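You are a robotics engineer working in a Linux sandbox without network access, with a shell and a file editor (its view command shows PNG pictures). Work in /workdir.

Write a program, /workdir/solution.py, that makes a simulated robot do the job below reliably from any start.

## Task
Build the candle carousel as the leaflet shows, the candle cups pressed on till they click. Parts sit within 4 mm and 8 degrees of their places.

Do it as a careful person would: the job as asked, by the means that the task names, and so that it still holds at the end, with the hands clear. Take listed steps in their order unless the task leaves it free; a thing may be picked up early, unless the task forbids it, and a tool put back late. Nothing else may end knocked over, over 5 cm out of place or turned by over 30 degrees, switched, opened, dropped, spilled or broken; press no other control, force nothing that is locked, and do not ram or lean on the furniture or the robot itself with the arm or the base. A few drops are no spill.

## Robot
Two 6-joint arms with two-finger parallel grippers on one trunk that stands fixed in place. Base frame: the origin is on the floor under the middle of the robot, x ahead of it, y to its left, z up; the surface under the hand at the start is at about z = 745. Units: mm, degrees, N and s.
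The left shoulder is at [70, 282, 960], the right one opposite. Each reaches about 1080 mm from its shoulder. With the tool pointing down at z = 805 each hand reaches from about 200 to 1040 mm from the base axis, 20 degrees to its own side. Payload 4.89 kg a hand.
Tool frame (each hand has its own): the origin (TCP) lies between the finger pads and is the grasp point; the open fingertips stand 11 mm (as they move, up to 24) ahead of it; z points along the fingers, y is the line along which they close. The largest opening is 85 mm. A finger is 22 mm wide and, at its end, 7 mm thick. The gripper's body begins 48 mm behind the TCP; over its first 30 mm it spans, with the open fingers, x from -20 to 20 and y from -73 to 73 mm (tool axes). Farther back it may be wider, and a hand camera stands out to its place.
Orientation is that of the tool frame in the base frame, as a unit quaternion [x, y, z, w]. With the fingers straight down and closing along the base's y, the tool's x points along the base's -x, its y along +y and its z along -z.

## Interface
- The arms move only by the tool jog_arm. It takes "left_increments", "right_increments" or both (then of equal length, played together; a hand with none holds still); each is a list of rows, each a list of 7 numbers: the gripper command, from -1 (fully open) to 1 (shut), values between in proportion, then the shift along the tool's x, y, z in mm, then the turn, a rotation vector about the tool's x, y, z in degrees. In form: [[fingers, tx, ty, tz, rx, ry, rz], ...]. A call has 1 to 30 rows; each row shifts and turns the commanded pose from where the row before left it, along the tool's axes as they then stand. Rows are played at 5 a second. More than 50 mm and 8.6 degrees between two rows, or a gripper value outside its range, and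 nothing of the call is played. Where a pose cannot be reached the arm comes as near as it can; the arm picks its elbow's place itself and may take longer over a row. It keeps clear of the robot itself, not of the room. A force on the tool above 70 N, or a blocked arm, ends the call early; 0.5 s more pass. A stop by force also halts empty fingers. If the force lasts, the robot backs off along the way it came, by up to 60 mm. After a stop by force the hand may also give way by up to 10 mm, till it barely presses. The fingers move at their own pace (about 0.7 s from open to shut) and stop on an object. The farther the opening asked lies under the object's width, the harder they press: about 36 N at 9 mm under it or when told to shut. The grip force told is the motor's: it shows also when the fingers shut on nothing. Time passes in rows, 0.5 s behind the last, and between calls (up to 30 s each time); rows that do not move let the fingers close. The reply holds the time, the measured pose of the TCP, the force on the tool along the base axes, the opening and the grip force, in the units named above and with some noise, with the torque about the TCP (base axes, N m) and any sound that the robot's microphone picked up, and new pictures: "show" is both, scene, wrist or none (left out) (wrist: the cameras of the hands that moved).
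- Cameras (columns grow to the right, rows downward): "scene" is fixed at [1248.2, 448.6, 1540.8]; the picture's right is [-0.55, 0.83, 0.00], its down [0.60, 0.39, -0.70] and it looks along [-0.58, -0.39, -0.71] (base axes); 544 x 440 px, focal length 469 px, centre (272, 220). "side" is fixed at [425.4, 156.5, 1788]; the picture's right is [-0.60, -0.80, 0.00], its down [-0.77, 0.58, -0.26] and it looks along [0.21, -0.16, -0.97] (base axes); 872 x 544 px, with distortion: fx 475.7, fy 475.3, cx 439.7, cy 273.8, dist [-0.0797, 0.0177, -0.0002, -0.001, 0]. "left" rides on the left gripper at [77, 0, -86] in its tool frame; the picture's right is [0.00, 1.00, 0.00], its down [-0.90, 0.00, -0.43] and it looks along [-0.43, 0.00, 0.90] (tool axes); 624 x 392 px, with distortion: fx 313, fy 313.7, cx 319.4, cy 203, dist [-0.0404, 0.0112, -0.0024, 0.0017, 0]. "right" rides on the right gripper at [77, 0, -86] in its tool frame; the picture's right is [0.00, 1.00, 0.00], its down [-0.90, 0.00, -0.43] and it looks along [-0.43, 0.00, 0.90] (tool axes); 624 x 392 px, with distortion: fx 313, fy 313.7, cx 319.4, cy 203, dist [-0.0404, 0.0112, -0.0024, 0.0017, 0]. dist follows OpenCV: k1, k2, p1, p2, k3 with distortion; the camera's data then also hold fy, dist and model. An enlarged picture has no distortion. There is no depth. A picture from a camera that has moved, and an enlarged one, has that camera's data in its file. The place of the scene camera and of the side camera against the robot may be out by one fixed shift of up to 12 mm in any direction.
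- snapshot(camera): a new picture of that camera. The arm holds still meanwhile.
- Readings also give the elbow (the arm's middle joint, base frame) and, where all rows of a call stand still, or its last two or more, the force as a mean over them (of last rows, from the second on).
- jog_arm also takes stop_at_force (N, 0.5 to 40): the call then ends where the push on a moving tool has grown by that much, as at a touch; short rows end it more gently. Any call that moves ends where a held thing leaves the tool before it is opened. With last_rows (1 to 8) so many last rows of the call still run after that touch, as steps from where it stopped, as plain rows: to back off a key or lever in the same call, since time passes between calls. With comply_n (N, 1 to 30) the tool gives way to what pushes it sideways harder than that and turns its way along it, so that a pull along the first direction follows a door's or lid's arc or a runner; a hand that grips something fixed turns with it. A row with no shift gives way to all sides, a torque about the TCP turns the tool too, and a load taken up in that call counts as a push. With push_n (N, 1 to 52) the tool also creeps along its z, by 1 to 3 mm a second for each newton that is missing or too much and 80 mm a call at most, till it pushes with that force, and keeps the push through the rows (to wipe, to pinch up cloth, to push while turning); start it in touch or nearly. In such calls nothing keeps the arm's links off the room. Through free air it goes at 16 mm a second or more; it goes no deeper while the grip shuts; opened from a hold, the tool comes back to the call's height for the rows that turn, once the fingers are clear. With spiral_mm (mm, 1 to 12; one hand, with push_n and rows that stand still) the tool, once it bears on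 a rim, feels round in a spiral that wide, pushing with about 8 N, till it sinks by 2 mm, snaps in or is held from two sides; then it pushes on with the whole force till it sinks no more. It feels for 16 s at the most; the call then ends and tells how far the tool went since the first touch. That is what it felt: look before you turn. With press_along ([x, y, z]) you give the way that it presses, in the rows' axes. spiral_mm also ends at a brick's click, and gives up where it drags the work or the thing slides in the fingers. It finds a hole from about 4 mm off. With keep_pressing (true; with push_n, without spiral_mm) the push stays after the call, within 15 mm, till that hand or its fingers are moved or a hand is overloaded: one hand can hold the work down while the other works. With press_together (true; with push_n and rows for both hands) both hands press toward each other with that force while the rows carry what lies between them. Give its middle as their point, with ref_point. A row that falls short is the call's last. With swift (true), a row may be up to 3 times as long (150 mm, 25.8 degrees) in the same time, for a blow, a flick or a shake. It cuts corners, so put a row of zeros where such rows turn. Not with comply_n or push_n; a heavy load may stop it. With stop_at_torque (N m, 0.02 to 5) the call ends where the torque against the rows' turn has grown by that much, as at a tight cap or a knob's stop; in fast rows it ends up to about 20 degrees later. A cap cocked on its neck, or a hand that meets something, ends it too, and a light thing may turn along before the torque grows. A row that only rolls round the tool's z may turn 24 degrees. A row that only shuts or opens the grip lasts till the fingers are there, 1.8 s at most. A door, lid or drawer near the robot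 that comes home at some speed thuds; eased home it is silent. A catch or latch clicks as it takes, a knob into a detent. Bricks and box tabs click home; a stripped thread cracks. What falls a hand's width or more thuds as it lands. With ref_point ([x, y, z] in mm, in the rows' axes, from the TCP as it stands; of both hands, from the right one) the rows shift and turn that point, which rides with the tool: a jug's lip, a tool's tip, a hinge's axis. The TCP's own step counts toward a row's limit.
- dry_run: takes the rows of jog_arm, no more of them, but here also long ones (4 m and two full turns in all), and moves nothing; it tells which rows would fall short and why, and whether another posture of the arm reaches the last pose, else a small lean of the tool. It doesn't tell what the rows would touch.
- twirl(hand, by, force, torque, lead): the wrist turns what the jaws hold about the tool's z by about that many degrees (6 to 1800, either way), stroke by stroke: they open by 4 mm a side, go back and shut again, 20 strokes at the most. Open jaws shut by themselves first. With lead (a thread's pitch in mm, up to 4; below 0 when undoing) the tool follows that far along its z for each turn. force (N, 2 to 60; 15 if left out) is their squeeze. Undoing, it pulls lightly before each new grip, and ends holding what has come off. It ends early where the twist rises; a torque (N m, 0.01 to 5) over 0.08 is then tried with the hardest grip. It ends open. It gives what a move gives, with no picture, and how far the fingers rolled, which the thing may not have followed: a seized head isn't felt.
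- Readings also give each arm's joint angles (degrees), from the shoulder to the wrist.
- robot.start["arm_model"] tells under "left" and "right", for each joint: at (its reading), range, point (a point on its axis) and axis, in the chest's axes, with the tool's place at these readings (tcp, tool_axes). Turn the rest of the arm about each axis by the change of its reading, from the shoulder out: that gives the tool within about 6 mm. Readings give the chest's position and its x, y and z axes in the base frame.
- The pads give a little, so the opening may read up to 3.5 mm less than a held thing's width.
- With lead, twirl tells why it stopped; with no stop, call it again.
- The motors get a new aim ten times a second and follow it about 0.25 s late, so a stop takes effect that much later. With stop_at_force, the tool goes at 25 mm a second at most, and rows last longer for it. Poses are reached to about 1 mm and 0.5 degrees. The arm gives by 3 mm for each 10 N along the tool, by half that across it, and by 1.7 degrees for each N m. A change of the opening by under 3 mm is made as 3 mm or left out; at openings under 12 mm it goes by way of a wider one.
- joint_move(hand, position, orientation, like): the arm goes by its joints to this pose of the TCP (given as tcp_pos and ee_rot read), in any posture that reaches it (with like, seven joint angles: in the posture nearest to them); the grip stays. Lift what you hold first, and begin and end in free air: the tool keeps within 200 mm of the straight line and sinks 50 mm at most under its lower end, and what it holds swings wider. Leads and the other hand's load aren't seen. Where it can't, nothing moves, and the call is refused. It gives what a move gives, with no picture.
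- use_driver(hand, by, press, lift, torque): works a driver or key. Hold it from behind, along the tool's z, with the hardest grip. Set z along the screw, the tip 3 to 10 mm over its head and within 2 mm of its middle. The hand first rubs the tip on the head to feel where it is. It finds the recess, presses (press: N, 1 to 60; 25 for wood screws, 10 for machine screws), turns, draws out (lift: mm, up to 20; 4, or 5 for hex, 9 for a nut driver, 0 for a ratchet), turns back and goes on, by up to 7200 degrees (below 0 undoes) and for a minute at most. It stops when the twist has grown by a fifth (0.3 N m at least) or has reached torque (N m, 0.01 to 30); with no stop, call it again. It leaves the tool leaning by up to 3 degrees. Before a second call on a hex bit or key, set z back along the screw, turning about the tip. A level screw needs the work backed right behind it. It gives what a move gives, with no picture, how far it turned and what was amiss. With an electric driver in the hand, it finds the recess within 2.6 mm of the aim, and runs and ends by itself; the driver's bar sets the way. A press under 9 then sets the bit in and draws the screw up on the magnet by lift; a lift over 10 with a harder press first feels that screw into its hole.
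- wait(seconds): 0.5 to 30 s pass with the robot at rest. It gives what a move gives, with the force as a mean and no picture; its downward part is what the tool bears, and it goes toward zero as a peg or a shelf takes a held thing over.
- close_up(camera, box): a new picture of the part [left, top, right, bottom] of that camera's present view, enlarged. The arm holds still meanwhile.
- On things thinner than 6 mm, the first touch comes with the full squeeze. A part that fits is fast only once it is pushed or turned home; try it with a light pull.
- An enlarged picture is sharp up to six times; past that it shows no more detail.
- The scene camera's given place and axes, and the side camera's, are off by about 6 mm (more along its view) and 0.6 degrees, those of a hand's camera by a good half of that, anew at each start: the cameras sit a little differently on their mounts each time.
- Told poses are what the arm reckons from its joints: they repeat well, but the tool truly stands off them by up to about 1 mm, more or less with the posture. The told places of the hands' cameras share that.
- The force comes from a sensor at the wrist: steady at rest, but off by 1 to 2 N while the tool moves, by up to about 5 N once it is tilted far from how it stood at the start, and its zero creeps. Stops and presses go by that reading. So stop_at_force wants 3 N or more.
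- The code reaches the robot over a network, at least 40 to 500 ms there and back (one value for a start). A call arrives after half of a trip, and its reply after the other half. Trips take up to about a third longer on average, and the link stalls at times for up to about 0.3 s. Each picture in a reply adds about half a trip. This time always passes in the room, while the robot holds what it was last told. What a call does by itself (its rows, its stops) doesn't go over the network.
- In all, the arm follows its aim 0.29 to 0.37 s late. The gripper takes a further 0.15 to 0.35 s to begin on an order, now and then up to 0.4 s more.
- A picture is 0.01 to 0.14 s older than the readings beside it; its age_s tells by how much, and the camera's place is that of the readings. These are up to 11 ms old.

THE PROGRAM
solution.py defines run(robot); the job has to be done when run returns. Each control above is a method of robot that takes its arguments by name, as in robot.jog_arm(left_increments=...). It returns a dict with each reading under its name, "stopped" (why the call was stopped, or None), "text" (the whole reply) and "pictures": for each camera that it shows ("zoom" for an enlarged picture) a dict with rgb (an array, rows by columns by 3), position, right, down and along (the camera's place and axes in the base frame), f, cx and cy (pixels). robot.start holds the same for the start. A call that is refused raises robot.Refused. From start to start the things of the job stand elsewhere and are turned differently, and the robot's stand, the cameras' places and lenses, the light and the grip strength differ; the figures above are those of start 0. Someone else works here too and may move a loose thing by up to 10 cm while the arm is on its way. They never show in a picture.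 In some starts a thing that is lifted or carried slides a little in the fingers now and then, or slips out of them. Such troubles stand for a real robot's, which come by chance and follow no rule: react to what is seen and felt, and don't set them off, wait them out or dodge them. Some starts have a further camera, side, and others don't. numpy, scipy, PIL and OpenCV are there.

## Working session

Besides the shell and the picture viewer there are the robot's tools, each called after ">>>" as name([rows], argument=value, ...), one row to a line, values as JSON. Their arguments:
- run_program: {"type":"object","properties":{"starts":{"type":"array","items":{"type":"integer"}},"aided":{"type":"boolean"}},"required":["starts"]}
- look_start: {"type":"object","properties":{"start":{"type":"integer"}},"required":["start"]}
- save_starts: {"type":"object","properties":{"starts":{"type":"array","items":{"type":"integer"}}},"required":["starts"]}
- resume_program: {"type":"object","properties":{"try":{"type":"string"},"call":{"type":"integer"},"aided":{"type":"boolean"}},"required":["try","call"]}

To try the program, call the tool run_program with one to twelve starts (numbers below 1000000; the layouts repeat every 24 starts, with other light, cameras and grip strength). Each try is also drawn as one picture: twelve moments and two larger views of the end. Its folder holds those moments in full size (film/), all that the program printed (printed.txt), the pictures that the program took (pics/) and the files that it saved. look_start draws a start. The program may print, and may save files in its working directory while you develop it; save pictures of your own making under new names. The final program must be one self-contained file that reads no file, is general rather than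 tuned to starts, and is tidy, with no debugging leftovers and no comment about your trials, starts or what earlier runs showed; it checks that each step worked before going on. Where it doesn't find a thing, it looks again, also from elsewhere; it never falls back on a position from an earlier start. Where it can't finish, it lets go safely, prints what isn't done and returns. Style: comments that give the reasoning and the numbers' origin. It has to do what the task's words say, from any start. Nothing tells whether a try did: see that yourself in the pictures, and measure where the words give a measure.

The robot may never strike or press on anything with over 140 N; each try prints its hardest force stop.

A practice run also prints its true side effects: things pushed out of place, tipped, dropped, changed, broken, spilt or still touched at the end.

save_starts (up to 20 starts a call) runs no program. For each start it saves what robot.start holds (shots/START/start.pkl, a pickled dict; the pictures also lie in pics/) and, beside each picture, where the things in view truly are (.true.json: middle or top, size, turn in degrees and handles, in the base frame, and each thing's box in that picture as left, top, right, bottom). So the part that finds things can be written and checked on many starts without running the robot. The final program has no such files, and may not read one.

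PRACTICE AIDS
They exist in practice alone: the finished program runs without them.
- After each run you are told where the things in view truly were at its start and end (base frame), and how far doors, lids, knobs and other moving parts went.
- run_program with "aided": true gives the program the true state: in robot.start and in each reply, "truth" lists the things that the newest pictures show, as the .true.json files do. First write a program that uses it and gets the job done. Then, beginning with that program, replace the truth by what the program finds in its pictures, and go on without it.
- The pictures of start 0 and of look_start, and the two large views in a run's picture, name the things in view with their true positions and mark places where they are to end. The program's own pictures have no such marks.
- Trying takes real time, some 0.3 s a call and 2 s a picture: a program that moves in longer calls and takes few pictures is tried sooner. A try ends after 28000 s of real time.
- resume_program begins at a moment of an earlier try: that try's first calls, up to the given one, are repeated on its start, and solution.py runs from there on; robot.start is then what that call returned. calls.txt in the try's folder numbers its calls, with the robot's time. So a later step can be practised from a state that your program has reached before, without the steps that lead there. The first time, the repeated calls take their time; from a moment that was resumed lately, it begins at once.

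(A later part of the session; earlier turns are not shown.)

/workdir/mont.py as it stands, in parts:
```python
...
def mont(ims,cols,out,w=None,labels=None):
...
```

```bash
cd /workdir && cat src/e_arm.py src/f_room.py
```

```text
# ---------------------------------------------------------------------------------------------
# One arm with its gripper and camera.
# ---------------------------------------------------------------------------------------------

BALL = 45.0  # the radius of the balls that stand for the arm's links


class Kinematics:
    """One arm's joint angles for tool poses, in closed form, from the robot's own arm model.

    The arm swings about an upright axis; shoulder, elbow and first wrist joint work in one
    upright plane; the last two wrist axes cross in the wrist's centre. Only the posture that the
    arm starts in (elbow up, wrist not flipped) is used.
    """

    def __init__(self, model, chest):
        joints = [0, 1, 3, 4, 5, 6]
        self.at = np.array(model["at"])[joints]
        self.limits = np.array(model["range"])[joints]
        p = move(chest, np.array(model["point"])[joints])
        a = np.array(model["axis"])[joints] @ chest[:3, :3].T
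        tool = chest @ pose(np.array(model["tool_axes"]).T, model["tcp"])
        wrist = p[5] + np.dot(p[4] - p[5], a[5]) * a[5]
        self.shoulder = np.array([p[0, 0], p[0, 1], p[1, 2]])
        self.hand = norm(tool[:3, 3] - wrist)
        self.aside = np.dot(wrist - p[0], a[1])
        self.upper = norm(np.cross(p[2] - p[1], a[1]))
        self.fore = norm(np.cross(p[3] - p[2], a[1]))
        self.link = abs(np.dot(wrist - p[3], a[4]))
        self.signs = np.array([np.sign(a[0, 2]), 1, 1, 1, np.sign(np.dot(a[4], np.cross(a[1], Z))),
                               -np.sign(np.dot(a[5], tool[:3, 2]))])
        self.zero = np.zeros(6)
        self.zero = self.at - self.solve(tool[None])[0][0]

    def solve(self, tools):
        """Joint angles (nan where out of reach) and the centres of balls that cover forearm and wrist."""
        z, x = tools[:, :3, 2], tools[:, :3, 0]
        wrist = tools[:, :3, 3] - self.hand * z
        v = wrist - self.shoulder
        with np.errstate(invalid="ignore"):
            azimuth = heading(v) - np.degrees(np.arcsin(self.aside / norm(v[:, :2])))
            out, side = ring(1, azimuth), ring(1, azimuth + 90)
            link = unit(np.cross(z, side))
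            joint = wrist - self.link * link
            r, h = np.sum((joint - self.shoulder) * out, 1), joint[:, 2] - self.shoulder[2]
            bend = np.arccos((r * r + h * h - self.upper ** 2 - self.fore ** 2) / (2 * self.upper * self.fore))
        lean = np.arctan2(r, h) - np.arctan2(self.fore * np.sin(bend), self.upper + self.fore * np.cos(bend))
        pitch = np.arctan2(link[:, 2], np.sum(link * out, 1))
        yaw = np.arcsin(np.clip(np.sum(z * side, 1), -1, 1))
        roll = np.arctan2(np.sum(np.cross(link, x) * z, 1), -np.sum(link * x, 1))
        q = np.column_stack([azimuth, np.degrees([lean, bend, lean + bend + pitch, yaw, roll]).T])
        q = q * self.signs + self.zero
        q[:, 5] = wrap(q[:, 5])
        # The forearm runs beside the wrist; the wrist's motor housing stands out to 187 mm on that side.
        outer = -np.sign(self.aside) * side
        elbow = self.shoulder + self.upper * (np.sin(lean)[:, None] * out + np.cos(lean)[:, None] * Z) + 8 * outer
        housing = joint + (187 - BALL) * outer
        balls = [elbow + k * (housing - elbow) for k in np.linspace(0, 1, 7)]
        balls += [joint + 70 * outer, joint - 15 * link, wrist - 50 * link, wrist - 15 * z, wrist + 40 * z]
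        return q, np.stack(balls, 1)

    def usable(self, q):
        """Inside the joints' ranges, with the elbow not quite stretched and the wrist not folded."""
        with np.errstate(invalid="ignore"):
            return (np.all((q > self.limits[:, 0] + 3) & (q < self.limits[:, 1] - 3), 1) & (q[:, 2] > 12)
                    & (q[:, 3] > 5) & (np.abs(q[:, 4] - 90) < 72))

    def glide(self, a, b):
        """A straight move in small steps, without a. The last joint turns evenly, so it stays in its range."""
        first, last = self.solve(np.array([a, b]))[0][:, 5]
        turning = abs(last - first) + angle_between(a[:3, 2], b[:3, 2])
        run = b[:3, 3] - a[:3, 3]
        count = int(np.ceil(max(norm(run) / 13, np.nan_to_num(turning) / 3.5, 1)))
        parts = np.arange(1, count + 1) / count
        path = np.array([pose((swing(a[:3, 2], a[:3, 2] + k * (b[:3, 2] - a[:3, 2])) @ a)[:3, :3], a[:3, 3] + k * run)
                         for k in parts])
        rolls = self.signs[5] * (self.solve(path)[0][:, 5] - first - parts * (last - first))
        return [t @ turn(Z, roll) for t, roll in zip(path, np.nan_to_num(rolls))]


DOWN = pose(np.diag([-1.0, 1.0, -1.0]))  # fingers down, the camera on the robot's side
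# The hand camera in the tool's frame, as the robot's description gives it.
CAMERA = pose(np.column_stack([Y, np.cross(unit([-0.431, 0, 0.902]), Y), unit([-0.431, 0, 0.902])]), [77, 0, -86])


def between(a, b, step=40.0, angle=8.0):
    """The poses of a straight, evenly turning move from a to b, without a."""
    spin = rotvec(b[:3, :3] @ a[:3, :3].T)
    run = b[:3, 3] - a[:3, 3]
    n = int(max(1, np.ceil(norm(run) / step), np.ceil(np.degrees(norm(spin)) / angle)))
    return [pose(cv2.Rodrigues(spin * k / n)[0] @ a[:3, :3], a[:3, 3] + run * k / n) for k in range(1, n + 1)]


def thinned(start, path):
    """As few of a path's poses as keep each row within 45 mm and 8.3 degrees (the robot allows 50 and 8.6)."""
    rows = [start]
    for here, ahead in zip(path, path[1:]):
        step = offset(ahead, rows[-1])
        if norm(step[:3]) > 45 or np.degrees(norm(step[3:])) > 8.3:
            rows += between(rows[-1], here, 45, 8.3)
    return rows[1:] + between(rows[-1], path[-1], 45, 8.3)


def leaning(azimuth, tilt, roll=0.0):
    """The tool pointing down, tipped by `tilt` toward a compass direction and rolled about its own axis."""
    return turn(Z, azimuth) @ turn(Y, -tilt) @ DOWN @ turn(Z, roll)


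def zoom_box(camera, lens, points, margin=1.15):
    """The part of a camera's picture that holds these points; at least a sixth, which is still sharp."""
    q = move(inv(camera), points)
    uv = [lens["cx"], lens["cy"]] + lens["f"] * q[:, :2] / np.maximum(q[:, 2:], 1)
    size = np.array(lens["rgb"].shape[1::-1], float)
    low, high = np.clip(uv.min(0), 0, size), np.clip(uv.max(0), 0, size)
    half = size / 2 * np.clip(np.max(margin * (high - low) / size), 1 / 6, 1)
    middle = np.clip((low + high) / 2, half, size - half)
    return [int(round(v)) for v in (*(middle - half), *(middle + half))]


class Arm:
    def __init__(self, robot, name):
        self.robot, self.name = robot, name
        start = robot.start
        chest = pose(np.array(start["chest axes"]).T, start["chest position"])
        self.kin = Kinematics(start["arm_model"][name], chest)
        self.lens = start["pictures"][name]
        self.mount = np.eye(4)  # how the camera truly sits, against how it is told to
        self.read(start)
        self.aim, self.doubt = self.at, np.ones(2)
        self.asked = self.opening
        self.held = None  # the thing in the fingers, and its pose in the tool's frame

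    def read(self, reply):
        def value(key):
            return np.array(reply[f"{self.name}_{key}"], float)
        self.at = pose(Rotation.from_quat(value("ee_rot")).as_matrix(), value("tcp_pos"))
        self.force = value("force")
        self.opening = float(value("grip_width"))
        self.squeeze = float(value("grasp_force"))
        self.stopped = reply.get("stopped")
        self.text = reply.get("text", "")

    def jog(self, path, opening=None, **options):
        """Plays a list of tool poses, one to a row. Tells whether the tool got to the end."""
        if opening is not None:
            self.asked = opening
        grip = float(np.clip(1 - self.asked / 42.5, -1, 1))
        for first in range(0, len(path), 30):
            poses = [self.aim, *path[first:first + 30]]
            steps = [inv(a) @ b for a, b in zip(poses, poses[1:])]
            rows = [[grip, *s[:3, 3].tolist(), *np.degrees(rotvec(s)).tolist()] for s in steps]
            self.read(self.robot.jog_arm(**{f"{self.name}_increments": rows}, **options))
            self.track(poses[0], poses[-1])
            if self.stopped or norm(offset(self.at, poses[-1])[:3]) > 8:
                return False
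        return True

    def track(self, begun, sent):
        """Keeps the pose that the robot is commanded to, from which the next rows count.

        The arm settles up to 0.5 mm and 0.25 degrees off that pose, so each reading is only
        averaged in. After a touch the robot keeps to the rows' line; after any other stop it starts
        anew from the measured pose.
        """
        run = sent[:3, 3] - begun[:3, 3]
        if self.stopped and "row's line" in self.text:
            sent = shift(np.dot(self.at[:3, 3] - sent[:3, 3], unit(run)) * unit(run)) @ sent
        elif self.stopped or "out of reach" in self.text:
            self.aim, self.doubt = self.at, np.array([0.3, 0.3])
            return
        # Variances in units of a reading's own. A doubt about the axes grows into one about the place.
        self.doubt += [0.05 + self.doubt[1] * (norm(run) / 100) ** 2, 0.02]
        gain = self.doubt / (self.doubt + 1)
        self.aim, self.doubt = nudged(sent, offset(self.at, sent) * np.repeat(gain, 3), sent[:3, 3]), gain

    def go(self, goal, step=40.0, **options):
        return self.jog(between(self.aim, goal, step), **options)

    def grip(self, opening):
        """Opens or shuts the fingers and waits for them."""
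        self.jog([self.aim] * 3, opening)

    def camera(self, tool):
        return tool @ CAMERA @ self.mount

    def look(self, points=None):
        """A picture of these points, or of all that the camera sees."""
        width, height = self.lens["rgb"].shape[1::-1]
        area = [0, 0, width, height] if points is None else zoom_box(self.camera(self.at), self.lens, points)
        picture = self.robot.close_up(camera=self.name, box=area)["pictures"]["zoom"]
        view = View(picture, self.mount)
        view.tool = view.told @ inv(CAMERA)  # told with more digits than the tool's own reading
        view.blockers = [(fingers(round(self.opening)), view.tool)]
        return view


# ---------------------------------------------------------------------------------------------
# What is where, and how an arm gets about between it.
# ---------------------------------------------------------------------------------------------

MARGIN = 10.0  # free space round the hand on its travels; it cuts corners a little


class Thing:
    """A part or a fixture. A part in the carousel has a parent, and rides with it."""

    def __init__(self, kind, shape, t, parent=None):
        self.kind, self.shape, self.pose, self.parent = kind, shape, t, parent

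    @property
    def centre(self):
        return move(self.pose, self.shape.middle)

    def rides_on(self, other):
        return self.parent is not None and (self.parent is other or self.parent.rides_on(other))


class Room:
    def __init__(self, arms, mat):
        self.arms = arms
        self.parts = []
        # Until they have been looked at, the leaflet may be anywhere behind the mat, and the 140 mm spindle anywhere.
        self.leaflet = box("white", (160, 600), (-500, 500), (-10, 330), 100).placed(mat)
        self.clutter = 160.0
        self.lay_out(mat)

    def lay_out(self, mat):
        self.mat = mat
        self.fixtures = [Thing("fixture", shape, mat @ t) for shape, t in FIXTURES]
        self.ground = (MAT + TABLE).placed(mat)
        self.walls = WALLS.placed(mat)

    def things(self, *but):
        return [thing for thing in self.fixtures + self.parts if thing not in but]

    def blockers(self, *but):
        return [(thing.shape, thing.pose) for thing in self.things(*but)]

    def set_pose(self, thing, t):
        change = t @ inv(thing.pose)
        for other in self.parts:
            if other is thing or other.rides_on(thing):
                other.pose = change @ other.pose

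    def floor(self, points):
        """The height of the mat or the table under each point."""
        local = move(inv(self.mat), points)
        on_mat = np.all(np.abs(local[..., :2]) <= MAT.high[:2], -1)
        return self.mat[2, 3] - MAT_THICKNESS * ~on_mat

    def within_reach(self, arm, tools):
        """Quick test of many tool poses: the arm gets there without its links touching walls or table."""
        q, balls = arm.kin.solve(tools)
        good = arm.kin.usable(q)
        for shape in (self.walls, self.ground, self.leaflet):
            good[good] = shape.nearest(balls[good], 2 * BALL) > BALL + MARGIN
        return good

    def above_clutter(self, tools, opening, held=None):
        """Whether hand and load pass over any loose part, even one that has been moved since it was seen."""
        points = gripper(round(opening)).corners
        if held:
            points = np.vstack([points, move(held[1], held[0].shape.corners)])
        return (points @ tools[:, 2, :3].T + tools[:, 2, 3]).min(0) >= self.mat[2, 3] + self.clutter

    def gaps(self, arm, tools, opening, held=None, skip=(), touching=()):
        """The free space round arm, hand and load at each tool pose, up to 15 mm; -99 if out of reach.

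        Things in `skip` don't count at all; the load may touch those in `touching`, and the ground.
        """
        cap = 15.0
        gaps = np.full(len(tools), -99.0)
        good = self.within_reach(arm, tools)
        if not good.any():
            return gaps
        tools = tools[good]
        hand = gripper(round(opening))
        outline = move_each(tools, hand.points[::3])
        balls = arm.kin.solve(tools)[1]
        found = [shape.nearest(np.concatenate([outline, move_each(tools, hand.corners)], 1), cap)
                 for shape in (self.ground, self.walls, self.leaflet)]
        if held:
            found.append(self.leaflet.nearest(move_each(tools @ held[1], held[0].shape.corners), cap))
        for other in self.arms:
            if other is not arm:
                theirs = np.vstack([other.kin.solve(other.at[None])[1][0], move(other.at, hand.corners)])
                mine = np.concatenate([balls, move_each(tools, hand.corners)], 1)
                found.append(norm(mine[:, :, None] - theirs).min((1, 2)) - 2 * BALL - MARGIN)
        back = np.linalg.inv(tools)
        for thing in self.things(*skip):
            if held and thing is held[0]:
                continue
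            size, centre = thing.shape.radius + cap, thing.centre
            if norm(balls - centre).min() < size + BALL:
                found.append(thing.shape.nearest(move(inv(thing.pose), balls), cap + BALL) - BALL)
            bodies = [(hand, back)]
            if held and thing not in touching:
                bodies.append((held[0].shape, inv(held[1]) @ back))
            for body, frames in bodies:
                near = body.nearest(move_each(frames, centre[None]), size) < size
                if near.any():
                    found.append(np.full(len(tools), cap))
                    found[-1][near] = body.nearest(move_each(frames[near] @ thing.pose, thing.shape.points), cap)
        gaps[good] = np.min(found, 0)
        return gaps

    def shaft(self, arm, tool, opening, held=None, touching=(), least=0.0):
        """The way straight up from a tool pose into free air, at least `least` mm long.

        Gives its length and the tightest gap in it; where there is no way, the gap is below zero.
        """
        heights = np.r_[0, 4, np.arange(10, 200, 12)]
        tools = np.array([shift(h * Z) @ tool for h in heights])
        high = self.above_clutter(tools, opening, held) & (heights >= least)
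        tightest = np.inf
        for first, last in ((0, 1), (1, 8), (8, 12), (12, len(heights))):
            gaps = self.gaps(arm, tools[first:last], opening, held, touching=touching)
            for k, gap in enumerate(gaps, first):
                tightest = min(tightest, gap)
                if tightest < 0:
                    return heights[k], tightest
                if high[k] and gap >= MARGIN and (not touching or self.gaps(arm, tools[k:k + 1], opening, held) >= MARGIN):
                    return heights[k], tightest
        return heights[-1], -1.0

    def route(self, arm, goal, opening):
        """Rows that take the tool through free air to the goal, as low as may be; None if there is no way."""
        def via(t, height, pull):
            inward = unit((arm.kin.shoulder - t[:3, 3]) * [1, 1, 0])
            return shift((height - t[2, 3]) * Z + pull * inward) @ t

        start = arm.aim
        ends = self.gaps(arm, np.array([start, goal]), opening, arm.held)
        if ends[1] < 0:
            return None
        top = max(start[2, 3], goal[2, 3])
        ways = [[]] + [[via(start, top + lift, pull), via(goal, top + lift, pull)]
                       for lift, pull in ((0, 0), (30, 0), (70, 0), (30, 60), (120, 0), (70, 60), (120, 70),
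                                          (180, 60), (70, 200), (180, 200), (260, 200))]
        for way in ways:
            stops = [start, *way, goal]
            legs = [(a, arm.kin.glide(a, b)) for a, b in zip(stops, stops[1:]) if norm(offset(a, b)) > 1e-3]
            if not legs:
                return [goal]
            path = np.array([t for _, leg in legs for t in leg])
            free = self.within_reach(arm, path) & self.above_clutter(path, opening, arm.held)
            gaps = self.gaps(arm, path, opening, arm.held) if free[len(path) // 2:-1].all() else np.full(len(path), -99.0)
            # From a tight start the first leg need only get no tighter.
            easing = np.cumprod(gaps < MARGIN - 1).astype(bool) & (gaps >= ends[0] - 1)
            rising = np.cumprod(~free).astype(bool) & (norm(path[:, :2, 3] - start[:2, 3]) < 30)
            if np.all((free | rising | ~free[-1]) & ((gaps >= min(MARGIN - 1, ends[1] - 1)) | easing)) and gaps[-1] >= 0:
                return [t for a, leg in legs for t in thinned(a, leg)]
        return None

    def outlooks(self, arm, points, turns, count, opening, but=(), distances=(150, 190, 240, 300, 380)):
        """Up to `count` tool poses from which the hand camera sees these points well, from different sides.

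        turns: the tool's orientations to choose from, the favourite first.
        but: the things that the points belong to.
        """
        centre = (points.min(0) + points.max(0)) / 2
        lens, camera = arm.lens, CAMERA @ arm.mount
        rays = unit(corners(np.linspace(-0.6, 0.6, 5), np.linspace(-0.45, 0.45, 5), [1]))
        spots = move(camera, np.concatenate([d * rays for d in distances]))
        tools = np.array([pose(r[:3, :3], centre - r[:3, :3] @ spot) for r in turns for spot in spots])
        merit = -np.repeat(np.minimum(np.arange(len(turns)), 1) * 0.5, len(spots))
        good = self.above_clutter(tools, opening, arm.held) & self.within_reach(arm, tools)
        tools, merit = tools[good], merit[good]
        if not len(tools):
            return []
        local = move_each(np.linalg.inv(tools), points).reshape(-1, 3)
        q = move(inv(camera), local)
        seen = np.all(np.abs(q[:, :2]) < q[:, 2:] * np.array(lens["rgb"].shape[1::-1]) * 0.46 / lens["f"], 1)
        for shape, t in [(fingers(round(opening)), np.eye(4))] + ([(arm.held[0].shape, arm.held[1])] if arm.held else []):
            seen[seen] = ~shape.hides(move(inv(t), local[seen]), move(inv(t), camera[:3, 3]), 2)
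        eyes = (tools @ camera)[:, :3, 3]
        seen = seen.reshape(len(tools), -1)
        merit += 2 * seen.mean(1) - norm(eyes - centre) / 400
        merit[seen.mean(1) < 0.4] = -np.inf
        chosen, checked = [], set()
        for _ in range(60):
            apart = np.min([np.full(len(eyes), 35.0)] + [angle_between(eyes - centre, eyes[k] - centre) for k in chosen], 0)
            total = np.where(apart > 10, merit + apart / 35, -np.inf)
            k = int(total.argmax())
            if len(chosen) == count or total[k] == -np.inf:
                break
            if k in checked:
                chosen.append(k)
                continue
            checked.add(k)
            if self.gaps(arm, tools[k:k + 1], opening, arm.held)[0] < MARGIN:
                merit[k] = -np.inf
            else:
                others = self.blockers(*but, *(arm.held[:1] if arm.held else ()))
                merit[k] -= 2 * np.mean(seen[k] & hidden(points, eyes[k], others))
        return [tools[k] for k in chosen]
```

```bash
cd /workdir && cat dev/lib.py dev/sv.py dev/xlib.py dev/util.py dev/build.py dev/x3.py dev/bundle.py tab.py mont.py
```

```text
import sys,os,pickle,glob,time
sys.path.insert(0,'/workdir');sys.path.insert(0,'/workdir/dev')
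for _f in sorted(glob.glob('/workdir/src/*.py')):
    exec(compile(open(_f).read(),_f,'exec'),globals())
from mont import mont
from util import truth,matframe
np.set_printoptions(precision=2,suppress=True,linewidth=170)
def overlay(view,items,crop=None,blockers=(),k=1,gamma=0.7):
    im=(255*(view.rgb[...,::-1]/255.)**gamma).astype(np.uint8)
    if k!=1: im=cv2.resize(im,None,fx=k,fy=k,interpolation=cv2.INTER_CUBIC)
    im=np.ascontiguousarray(im)
    for shape,t in items:
        e,w=visible_edges(shape,t,view,blockers)
        if not len(e): continue
        a=view.project(move(t,e[:,:3]-0.3*e[:,3:6]));b=view.project(move(t,e[:,:3]+0.3*e[:,3:6]))
        for p,q,ww in zip(a,b,w):
            cv2.line(im,tuple((((p+.5)*k-.5)*16).astype(int).tolist()),tuple((((q+.5)*k-.5)*16).astype(int).tolist()),(0,255,255) if ww==1 else (255,0,255),1,cv2.LINE_AA,4)
    return im
def undist(p):
    if p.get('dist') is None or not np.any(p['dist']): return p
    K=np.array([[p['f'],0,p['cx']],[0,p.get('fy',p['f']),p['cy']],[0,0,1.]]);K2=K.copy();K2[1,1]=p['f']
    return {**p,'rgb':cv2.undistort(p['rgb'],K,np.array(p['dist']),None,K2),'dist':None}
def mkview(d):
    c=d['told'];v=View(dict(rgb=d['rgb'],position=c[:3,3],right=c[:3,0],down=c[:3,1],along=c[:3,2],f=d['f'],cx=d['centre'][0],cy=d['centre'][1]));v.camera=d['camera'];return v
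def getshape(k): return BASE if k=='base' else SHAPES[k]
from lib import *
V=pickle.load(open(f'/workdir/runs/{sys.argv[1]}/views.pkl','rb'))
sel=sys.argv[2:] 
ims=[];lab=[]
for i,(tag,vs,items) in enumerate(V):
    for j,d in enumerate(vs):
        if sel and str(i) not in sel and f'{i}.{j}' not in sel: continue
        if not sel and j: continue
        ims.append(overlay(mkview(d),[(getshape(k),t) for k,t in items]));lab.append(f'{i}.{j} {tag}')
mont(ims,4 if len(ims)>6 else 3,'/workdir/tmp/a.png',420 if len(ims)>6 else 560,lab)
import pickle
np.set_printoptions(precision=2,suppress=True,linewidth=170)
LOG=open('log.txt','w');VIEWS=[]
def log(*a): print(*a,file=LOG,flush=True)
DOWN=pose(np.diag([-1.,1,-1]))
def P(t): return f"{t[:3,3]} {np.degrees(rotvec(t))}"
def st(a,tag):
    extra=[l for l in a.text.split('\n') if not l.startswith(('left_','right_','chest','clock','left joints','right joints'))];extra=[l[:60] for l in extra]
    log(tag,a.at[:3,3],'F',a.force,'w',a.opening,'sq',a.squeeze,'|',' / '.join(extra))
def cube(c,r): return np.array(c)+r*np.array(corners((-1,1),(-1,1),(-1,1)))
def hop(a,goal,z=960,opening=None):
    u=a.aim.copy();u[2,3]=max(z,u[2,3]);w=goal.copy();w[2,3]=max(z,w[2,3])
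    if not a.jog(between(a.aim,u)+between(u,w)+between(w,goal),opening): st(a,'HOP STOP')
def views(a,pts,tool,offs=((-30,-60,-80),(-30,60,-80),(0,0,-70)),z=0):
    out=[]
    for k,o in enumerate(offs):
        g=tool@shift(o)
        hop(a,g,z if k==0 else 0)
        out.append(a.look(pts))
    return out
def keep(tag,vs,items):
    for v in vs: v.slopes={}
    VIEWS.append((tag,[dict(rgb=v.rgb,camera=v.camera,told=v.told,f=v.f,centre=v.centre) for v in vs],items));pickle.dump(VIEWS,open('views.pkl','wb'))
def measure(a,kind,guess,tool,z=0,prior=(5,(2,2,10)),reach=4,**k):
    S=BASE if kind=='base' else SHAPES[kind]
    vs=views(a,move(guess,S.corners)+0,tool,z=z,**k);t=fit(S,guess,vs,belief(*prior),reach)
    log('fit',kind,P(t),'sup %.2f'%support(S,t,vs));keep('m'+kind,vs,[(kind,t)]);return t
def inhand(a,kind,h):
    S=SHAPES[kind];g=a.at@h;v=a.look(move(g,cube(S.middle,0)[:1]*0+S.corners));t=fit(S,g,[v],belief((.7,.5,.7),(1,2,2),a.at),2)
    log('inhand',kind,'d',offset(inv(a.at)@t,h)*[1,1,1,57.3,57.3,57.3],'sup %.2f'%support(S,t,[v]));keep('h'+kind,[v],[(kind,t)]);return inv(a.at)@t
def pick(a,kind,t,tool,width,lift=40):
    a.grip(width+14);hop(a,shift(25*Z)@tool,0);a.go(tool,5,stop_at_force=8);st(a,'at grasp')
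    h=inv(a.at)@t;a.grip(0);st(a,'shut');a.go(shift(lift*Z)@tool,10);st(a,'lifted');return h
def lower(a,h,seat,above,over=2,force=6,err=(0,0,0)):
    g=shift(err)@seat@inv(h);a.go(shift(above*Z)@g,10);st(a,'over');a.go(shift(-over*Z)@g,3,stop_at_force=force)
    st(a,'lowered');log('   part vs seat',offset(a.at@h,seat)*[1,1,1,57.3,57.3,57.3])
def press(a,h,seat,n,rows=5,**k):
    a.jog([a.aim]*rows,push_n=n,press_along=(-a.aim[2,:3]).tolist(),**k);st(a,f'push {n} {k}');log('   part vs seat',offset(a.at@h,seat)*[1,1,1,57.3,57.3,57.3])
def mounts(L,R):
    L.mount=pose(cv2.Rodrigues(np.radians([-.25,.08,-.28]))[0],[1.58,-.43,-.09]);R.mount=pose(cv2.Rodrigues(np.radians([.24,.36,.27]))[0],[-.39,3.97,.96])

class Resumed:
    def __init__(s,robot,start):
        s.r=robot;s.start={**pickle.load(open(f'/workdir/shots/{start}/start.pkl','rb')),**{k:v for k,v in robot.start.items() if k!='pictures'}}
    def __getattr__(s,k): return getattr(s.r,k)
def tilted(az,tilt): return turn(Z,az)@turn(Y,-tilt)@DOWN
def tru(a,name):
    o=a.robot.close_up(camera='scene',box=[0,0,544,440])
    for t in o['truth']['things'] if isinstance(o['truth'],dict) else o['truth']:
        if any(n in t['name'] for n in name) and abs(t['centre'][0]-810)<120 and abs(t['centre'][1]+8)<120: log('   truth',t['name'],t['centre'],t['yaw'],t['tilt'])
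def guard(a,h,seat,n,depth=15,step=2):
    a.go(shift(-depth*Z)@a.aim,step,stop_at_force=n);st(a,f'guard {n}');log('   part vs seat',offset(a.at@h,seat)*[1,1,1,57.3,57.3,57.3])
def release(a,w):
    a.grip(w);st(a,'open');a.go(shift(45*Z)@a.aim,10)
import json,glob,pickle,numpy as np
def truth(s):
    th={}
    for f in glob.glob(f'/workdir/shots/{s%24}/pics/*.true.json'):
        for t in json.load(open(f))['things']: th[(t['name'],tuple(t['centre']))]=t
    return list(th.values())
def matframe(s):
    sp=[t for t in truth(s) if t['name']=='spindle'][0]
    a=np.radians(sp['yaw']+90);R=np.array([[np.cos(a),-np.sin(a),0],[np.sin(a),np.cos(a),0],[0,0,1]])
    T=np.eye(4);T[:3,:3]=R;T[:3,3]=np.array([*sp['centre'][:2],754])-R@[-24,-134,0]
    return T
import sys,glob
src=''.join(open(f).read() for f in sorted(glob.glob('/workdir/src/*.py')))
for f in sys.argv[1:]: src+='\n\n'+open(f).read()
open('/workdir/solution.py','w').write(src)
def spin(kind,t,vs,period):
    S=SHAPES[kind];t=fit(S,t,vs,belief((4,4,2),(2,2,.1)),3)
    c=[t@turn(Z,a) for a in np.arange(0,period,2.5)];t=max(c,key=lambda t:support(S,t,vs,slack=1))
    t=fit(S,t,vs,belief(2,2),1.5);log('spin',kind,P(t),'sup %.2f'%support(S,t,vs));keep('s'+kind,vs,[(kind,t)]);return t
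def seatit(R,h,seat,above):
    lower(R,h,seat,above,over=8,force=5);guard(R,h,seat,12)
    R.go(shift(3*Z)@R.aim,1);st(R,'pull');guard(R,h,seat,5)
def run(robot):
    robot=Resumed(robot,48)
    L,R=Arm(robot,'left'),Arm(robot,'right');mounts(L,R);R.mount[1,3]-=.8
    R.grip(36)
    tool=shift([797,-388,800])@DOWN
    c=measure(R,'tree',shift([797,-388,754.5]),tool,z=980,offs=((-30,0,-80),(-30,60,-80),(0,0,-70)))
    tool=shift(c[:3,3]+(13+fingertip(22))*Z)@DOWN
    h=pick(R,'tree',c,tool,22,80);h=inhand(R,'tree',h)
    tt=shift([810,-6,800])
    vs=views(R,move(tt,SHAPES['turntable'].corners),shift([830,-10,900])@DOWN,z=1000,offs=((-10,-50,-80),(-10,50,-80),(-40,0,-80)))
    for v in vs: v.blockers.append((SHAPES['tree'],v.blockers[0][1]@h))
    tt=spin('turntable',tt,vs,120)
    a=min((0,120,240),key=lambda a:abs(wrap(heading(tt[:3,0])+a-240)));az=heading(tt[:3,0])+a
    seat=tt@turn(Z,a)@shift([33,0,6])@turn(Z,180)
    hop(R,shift(30*Z)@seat@inv(h),1000);h=inhand(R,'tree',h)
    seatit(R,h,seat,13);release(R,34);tru(R,('tree','turn','spin'))
    hop(R,shift([700,-200,1000])@DOWN,1000)
    # hub
    hb=shift([649,-320.8,754.2])@turn(Z,28.8)
    hb=measure(R,'hub',hb,shift([660,-320,810])@DOWN,z=1000,reach=2,offs=((-30,-20,-80),(-30,60,-80),(0,0,-70)))
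    tool=shift(hb[:3,3]+(9+fingertip(20))*Z)@DOWN
    h=pick(R,'hub',hb,tool,20,60);h=inhand(R,'hub',h)
    s=shift([810,-6,772]);S=SHAPES['spindle']
    vs=views(R,move(s,S.corners),shift([810,-6,980])@DOWN,z=1000,offs=((-110,-50,-20),(-110,50,-20),(-90,0,-20)))
    for v in vs: v.blockers.append((SHAPES['hub'],v.blockers[0][1]@h))
    top=lathe('steel',[(0,60),(2.5,60),(2.5,137),(1,140),(0,140)])
    s=fit(top,s,vs,belief(3,1),3);log('spindle',P(s),support(top,s,vs));keep('sp',vs,[('spindle',s)])
    seat=shift(move(s,[0,0,140])-18*Z)@turn(Z,heading(hb[:3,0]))
    hop(R,shift(30*Z)@seat@inv(h),0);h=inhand(R,'hub',h)
    seatit(R,h,seat,23);seat=R.at@h;release(R,32);tru(R,('hub','turn','spin'))
    hop(R,shift([700,-200,1020])@DOWN,1020)
    # vane
    v=shift([880,-301,760])@turn(Z,-59)@turn(X,-27)@shift([-29,0,-7.5])
    v=measure(R,'vane',v,shift([870,-280,800])@DOWN,z=1000,prior=(5,10),offs=((-30,-20,-80),(-30,60,-80),(0,0,-70)))
    tool=v@shift([0,0,6.5+fingertip(11)])@DOWN
    R.grip(22);hop(R,tool@shift(-30*Z),0);R.go(tool,5,stop_at_force=8);st(R,'at grasp');h=inv(R.at)@v;R.grip(0);st(R,'shut');R.go(shift(40*Z)@R.aim,10)
    h=inhand(R,'vane',h)
    vs=views(R,move(seat,SHAPES['hub'].corners),shift([830,-6,960])@DOWN,z=1020,offs=((-30,-50,-60),(-30,50,-60),(-50,0,-60)))
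    for v in vs: v.blockers.append((SHAPES['vane'],v.blockers[0][1]@h))
    hb=spin('hub',seat,vs,60)
    a=min(range(0,360,60),key=lambda a:abs(wrap(heading(hb[:3,0])+a+70)))
    seat=hb@turn(Z,a)@shift([37,0,6])
    hop(R,shift(30*Z)@seat@inv(h),1000);h=inhand(R,'vane',h)
    seatit(R,h,seat,16);release(R,22);tru(R,('hub','vane','spin'))
    hop(R,shift([700,-200,1020])@DOWN,1020)
    # finial
    tool=shift([886.9,-166.9,790])@DOWN
    c=measure(R,'finial',shift([886.9,-166.9,754.3]),tool,z=980)
    tool=shift(c[:3,3]+(3+fingertip(18))*Z)@turn(Z,90)@DOWN
    h=pick(R,'finial',c,tool,18,80);h=inhand(R,'finial',h)
    vs=views(R,move(hb,SHAPES['hub'].corners),shift([830,-6,960])@DOWN,z=1020,offs=((-30,-50,-60),(-30,50,-60),(-50,0,-60)))
    for v in vs: v.blockers.append((SHAPES['finial'],v.blockers[0][1]@h))
    hb=spin('hub',hb,vs,60)
    seat=hb@shift([0,0,24]);seat=seat@turn(Z,-90-heading(seat[:3,0]))
    hop(R,shift(30*Z)@seat@inv(h),1000);h=inhand(R,'finial',h)
    seatit(R,h,seat,13);release(R,30);tru(R,('hub','vane','spin','finial','turn','tree'))
    vs=views(R,move(hb,SHAPES['hub'].corners),shift([830,-6,960])@DOWN,z=1020,offs=((-30,-50,-60),(-30,50,-60),(-50,0,-60)));hb=spin('hub',hb,vs,60)
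from lib import *
import inspect
class Obj:
    def __init__(s,mk,t,views,free=None,prior=(5,(0.5,0.5,10)),share=None):
        s.mk=mk;s.t=t;s.t0=t.copy();s.views=views;s.prior=prior
        s.P=share.P if share else {k:float(p.default) for k,p in inspect.signature(mk).parameters.items()}
        s.free=list(s.P) if free is None else free
def bundle(objs,mounts,reaches,fixmount=False,geo=True,gs=1.0):
    # views: (key, View) ; mounts[key] 4x4
    keys=sorted(mounts);offs={}
    for reach in reaches:
        idx={};n=0
        def slot(k,m):
            nonlocal n
            if k not in idx: idx[k]=np.arange(n,n+m);n+=m
            return idx[k]
        blocks=[];pri=[]
        for k in keys: pri.append((slot(('m',k),6),belief(1e-3,1e-3) if fixmount else belief(10,2),np.zeros(6)))
        for oi,o in enumerate(objs):
            S=o.mk(**o.P);D=[]
            fr=o.free if geo else []
            for p in fr:
                for eps in(1e-3,-1e-3):
                    S2=o.mk(**{**o.P,p:o.P[p]+eps})
                    if S2.edges.shape==S.edges.shape and np.abs(S2.edges[:,:3]-S.edges[:,:3]).max()<0.1:break
                else: S2=S
                D.append((S2.edges[:,:3]-S.edges[:,:3])/eps)
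                if (id(o.P),p) not in idx: pri.append((slot((id(o.P),p),1),np.eye(1)/gs**2,np.zeros(1)))
            c=move(o.t,S.middle);pr=belief(*o.prior);pri.append((slot(('o',oi),6),pr,pr@offset(o.t0,o.t,S.middle)))
            for k,v in o.views:
                off=offs.setdefault(id(v),np.zeros(3));v.camera=shift(off)@v.told@mounts[k]
                if ('v',id(v)) not in idx: pri.append((slot(('v',id(v)),3),np.eye(3)/0.25**2,-off/0.25**2))
                eye=move(inv(o.t),v.eye);pp,tt,ww=S.showing(eye);rr=eye-S.edges[:,:3];f1=np.sum(rr*S.edges[:,6:9],1);f2=np.sum(rr*S.edges[:,9:12],1);ii=np.flatnonzero((f1*f2<0)|(f1>0)&(S.edges[:,12]>0))
                kk=v.sees(move(o.t,pp))&~S.hides(pp,eye);ii=ii[kk];ww=ww[kk]
                if len(ii)<6: continue
                pts,ac,miss,cl=match_edges(np.c_[pp,tt][kk],o.t,v,reach)
                noise=max(0.1,0.7/v.scale(c));w=ww*cl**2/(1+(miss/max(reach/3,noise))**2)/max(noise,reach/8)**2
                R=v.camera[:3,:3]
                J=np.c_[ac,np.cross(pts-c,ac),-ac@R,-np.cross(pts-v.eye,ac)@R,-ac]
                cols=np.r_[idx[('o',oi)],idx[('m',k)],idx[('v',id(v))]]
                if fr:
                    J=np.c_[J,np.stack([np.sum(d[ii]@o.t[:3,:3].T*ac,1) for d in D],1)];cols=np.r_[cols,[idx[(id(o.P),p)][0] for p in fr]]
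                blocks.append((cols,J.T@(J*w[:,None]),J.T@(w*miss)))
        H=np.zeros((n,n));g=np.zeros(n)
        for cols,h,gg in blocks+pri: H[np.ix_(cols,cols)]+=h;g[cols]+=gg
        x=np.linalg.solve(H,g);done=set()
        for k in keys: d=x[idx[('m',k)]];mounts[k]=mounts[k]@pose(cv2.Rodrigues(d[3:])[0],d[:3])
        for oi,o in enumerate(objs):
            o.t=nudged(o.t,x[idx[('o',oi)]],move(o.t,o.mk(**o.P).middle))
            for p in (o.free if geo else []):
                if (id(o.P),p) not in done: o.P[p]+=float(np.clip(x[idx[(id(o.P),p)]][0],-1,1));done.add((id(o.P),p))
            for k,v in o.views:
                if ('v',id(v)) in idx and id(v) not in done: offs[id(v)]=offs[id(v)]+x[idx[('v',id(v))]];done.add(id(v))
    for o in objs:
        for k,v in o.views: v.camera=shift(offs[id(v)])@v.told@mounts[k]
    return offs
def report(objs,mounts,offs):
    for k,m in mounts.items(): print('mount',k,m[:3,3],np.degrees(rotvec(m)))
    for o in objs:
        S=o.mk(**o.P);print(o.mk.__name__,o.t[:3,3],np.degrees(rotvec(o.t)),'sup %.2f'%support(S,o.t,[v for _,v in o.views]),'offs %.2f'%np.sqrt(np.mean([offs[id(v)]**2 for _,v in o.views])))
        print('   ',','.join(f'{k}={v:.2f}' for k,v in o.P.items()))
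def show(objs,out='/workdir/tmp/a.png',pick=(0,1,3),cols=3,w=None):
    ims=[]
    for o in objs:
        for i in pick:
            if i<len(o.views): ims.append(overlay(o.views[i][1],[(o.mk(**o.P),o.t)]))
    mont(ims,cols,out,w)
import json,glob,pickle,sys
for s in map(int,sys.argv[1:]):
    th={}
    for f in glob.glob(f'shots/{s}/pics/*.true.json'):
        d=json.load(open(f))
        for k in d:
            if k not in('time_s','things'): print('KEY',k)
        for t in d['things']:
            th[(t['name'],tuple(t['centre']))]=t
    st=pickle.load(open(f'shots/{s}/start.pkl','rb'))
    print('== start',s,st['left_tcp_pos'],st['right_tcp_pos'],st['chest position'],st['chest axes'],st['pictures']['left']['f'],st['pictures']['left']['rgb'].shape,st['pictures']['right']['f'])
    for k in sorted(th):
        t=th[k]; print('  ',t['name'],t['centre'],t['size'],t['yaw'],t['tilt'],{a:b for a,b in t.items() if a not in('name','centre','size','yaw','tilt','box','foot_top_z')})
import sys,cv2,numpy as np
def mont(ims,cols,out,w=None,labels=None):
    ims=[cv2.imread(i) if isinstance(i,str) else i for i in ims]
    if w: ims=[cv2.resize(i,(w,int(i.shape[0]*w/i.shape[1])),interpolation=cv2.INTER_AREA if w<i.shape[1] else cv2.INTER_CUBIC) for i in ims]
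    H=max(i.shape[0] for i in ims);W=max(i.shape[1] for i in ims)
    rows=(len(ims)+cols-1)//cols
    o=np.zeros((rows*H,cols*W,3),np.uint8)
    for k,i in enumerate(ims):
        r,c=divmod(k,cols);o[r*H:r*H+i.shape[0],c*W:c*W+i.shape[1]]=i
        if labels: cv2.putText(o,str(labels[k]),(c*W+3,r*H+14),0,0.5,(0,255,255),1)
    cv2.imwrite(out,o)
if __name__=='__main__':
    out,cols,w=sys.argv[1],int(sys.argv[2]),int(sys.argv[3])
    import os
    mont(sys.argv[4:],cols,out,w or None,[f.split('/')[1][:14]+' '+os.path.basename(f)[:-4] for f in sys.argv[4:]])
```

View /workdir/start0/pics/000_scene.png

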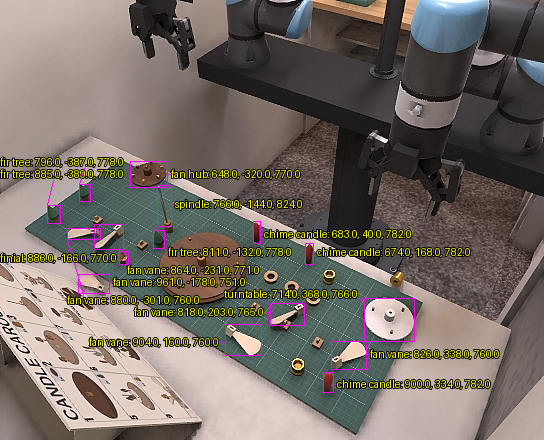

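View /workdir/start0/pics/000_right.png

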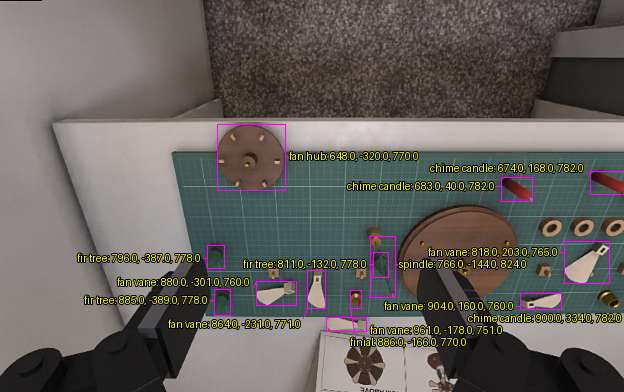

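View /workdir/start0/pics/000_side.png

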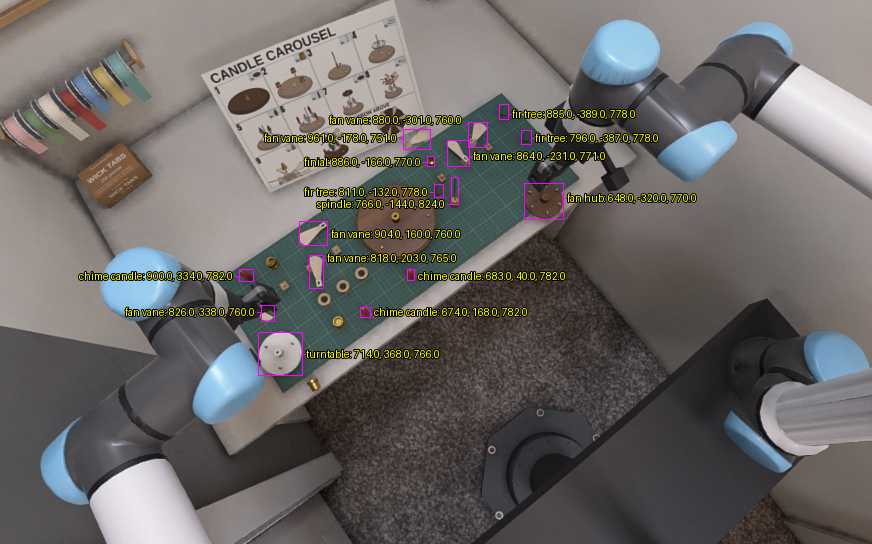

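```bash
cd /workdir && cat > dev/m1.py <<'E'
from lib import *
ims=[];lab=[]
for s in map(int,sys.argv[2:]):
    st=pickle.load(open(f'/workdir/shots/{s}/start.pkl','rb'))
    if sys.argv[1] in st['pictures']:
        ims.append(st['pictures'][sys.argv[1]]['rgb'][...,::-1].copy());lab.append(s)
mont(ims,4,'/workdir/tmp/a.png',480,lab)
E
cd dev && python3 m1.py scene 1 2 3 4 5 6 7 8 9 10 11 12 && cp ../tmp/a.png ../tmp/b.png && python3 m1.py side $(seq 1 23)
```

```text
(no output)
```

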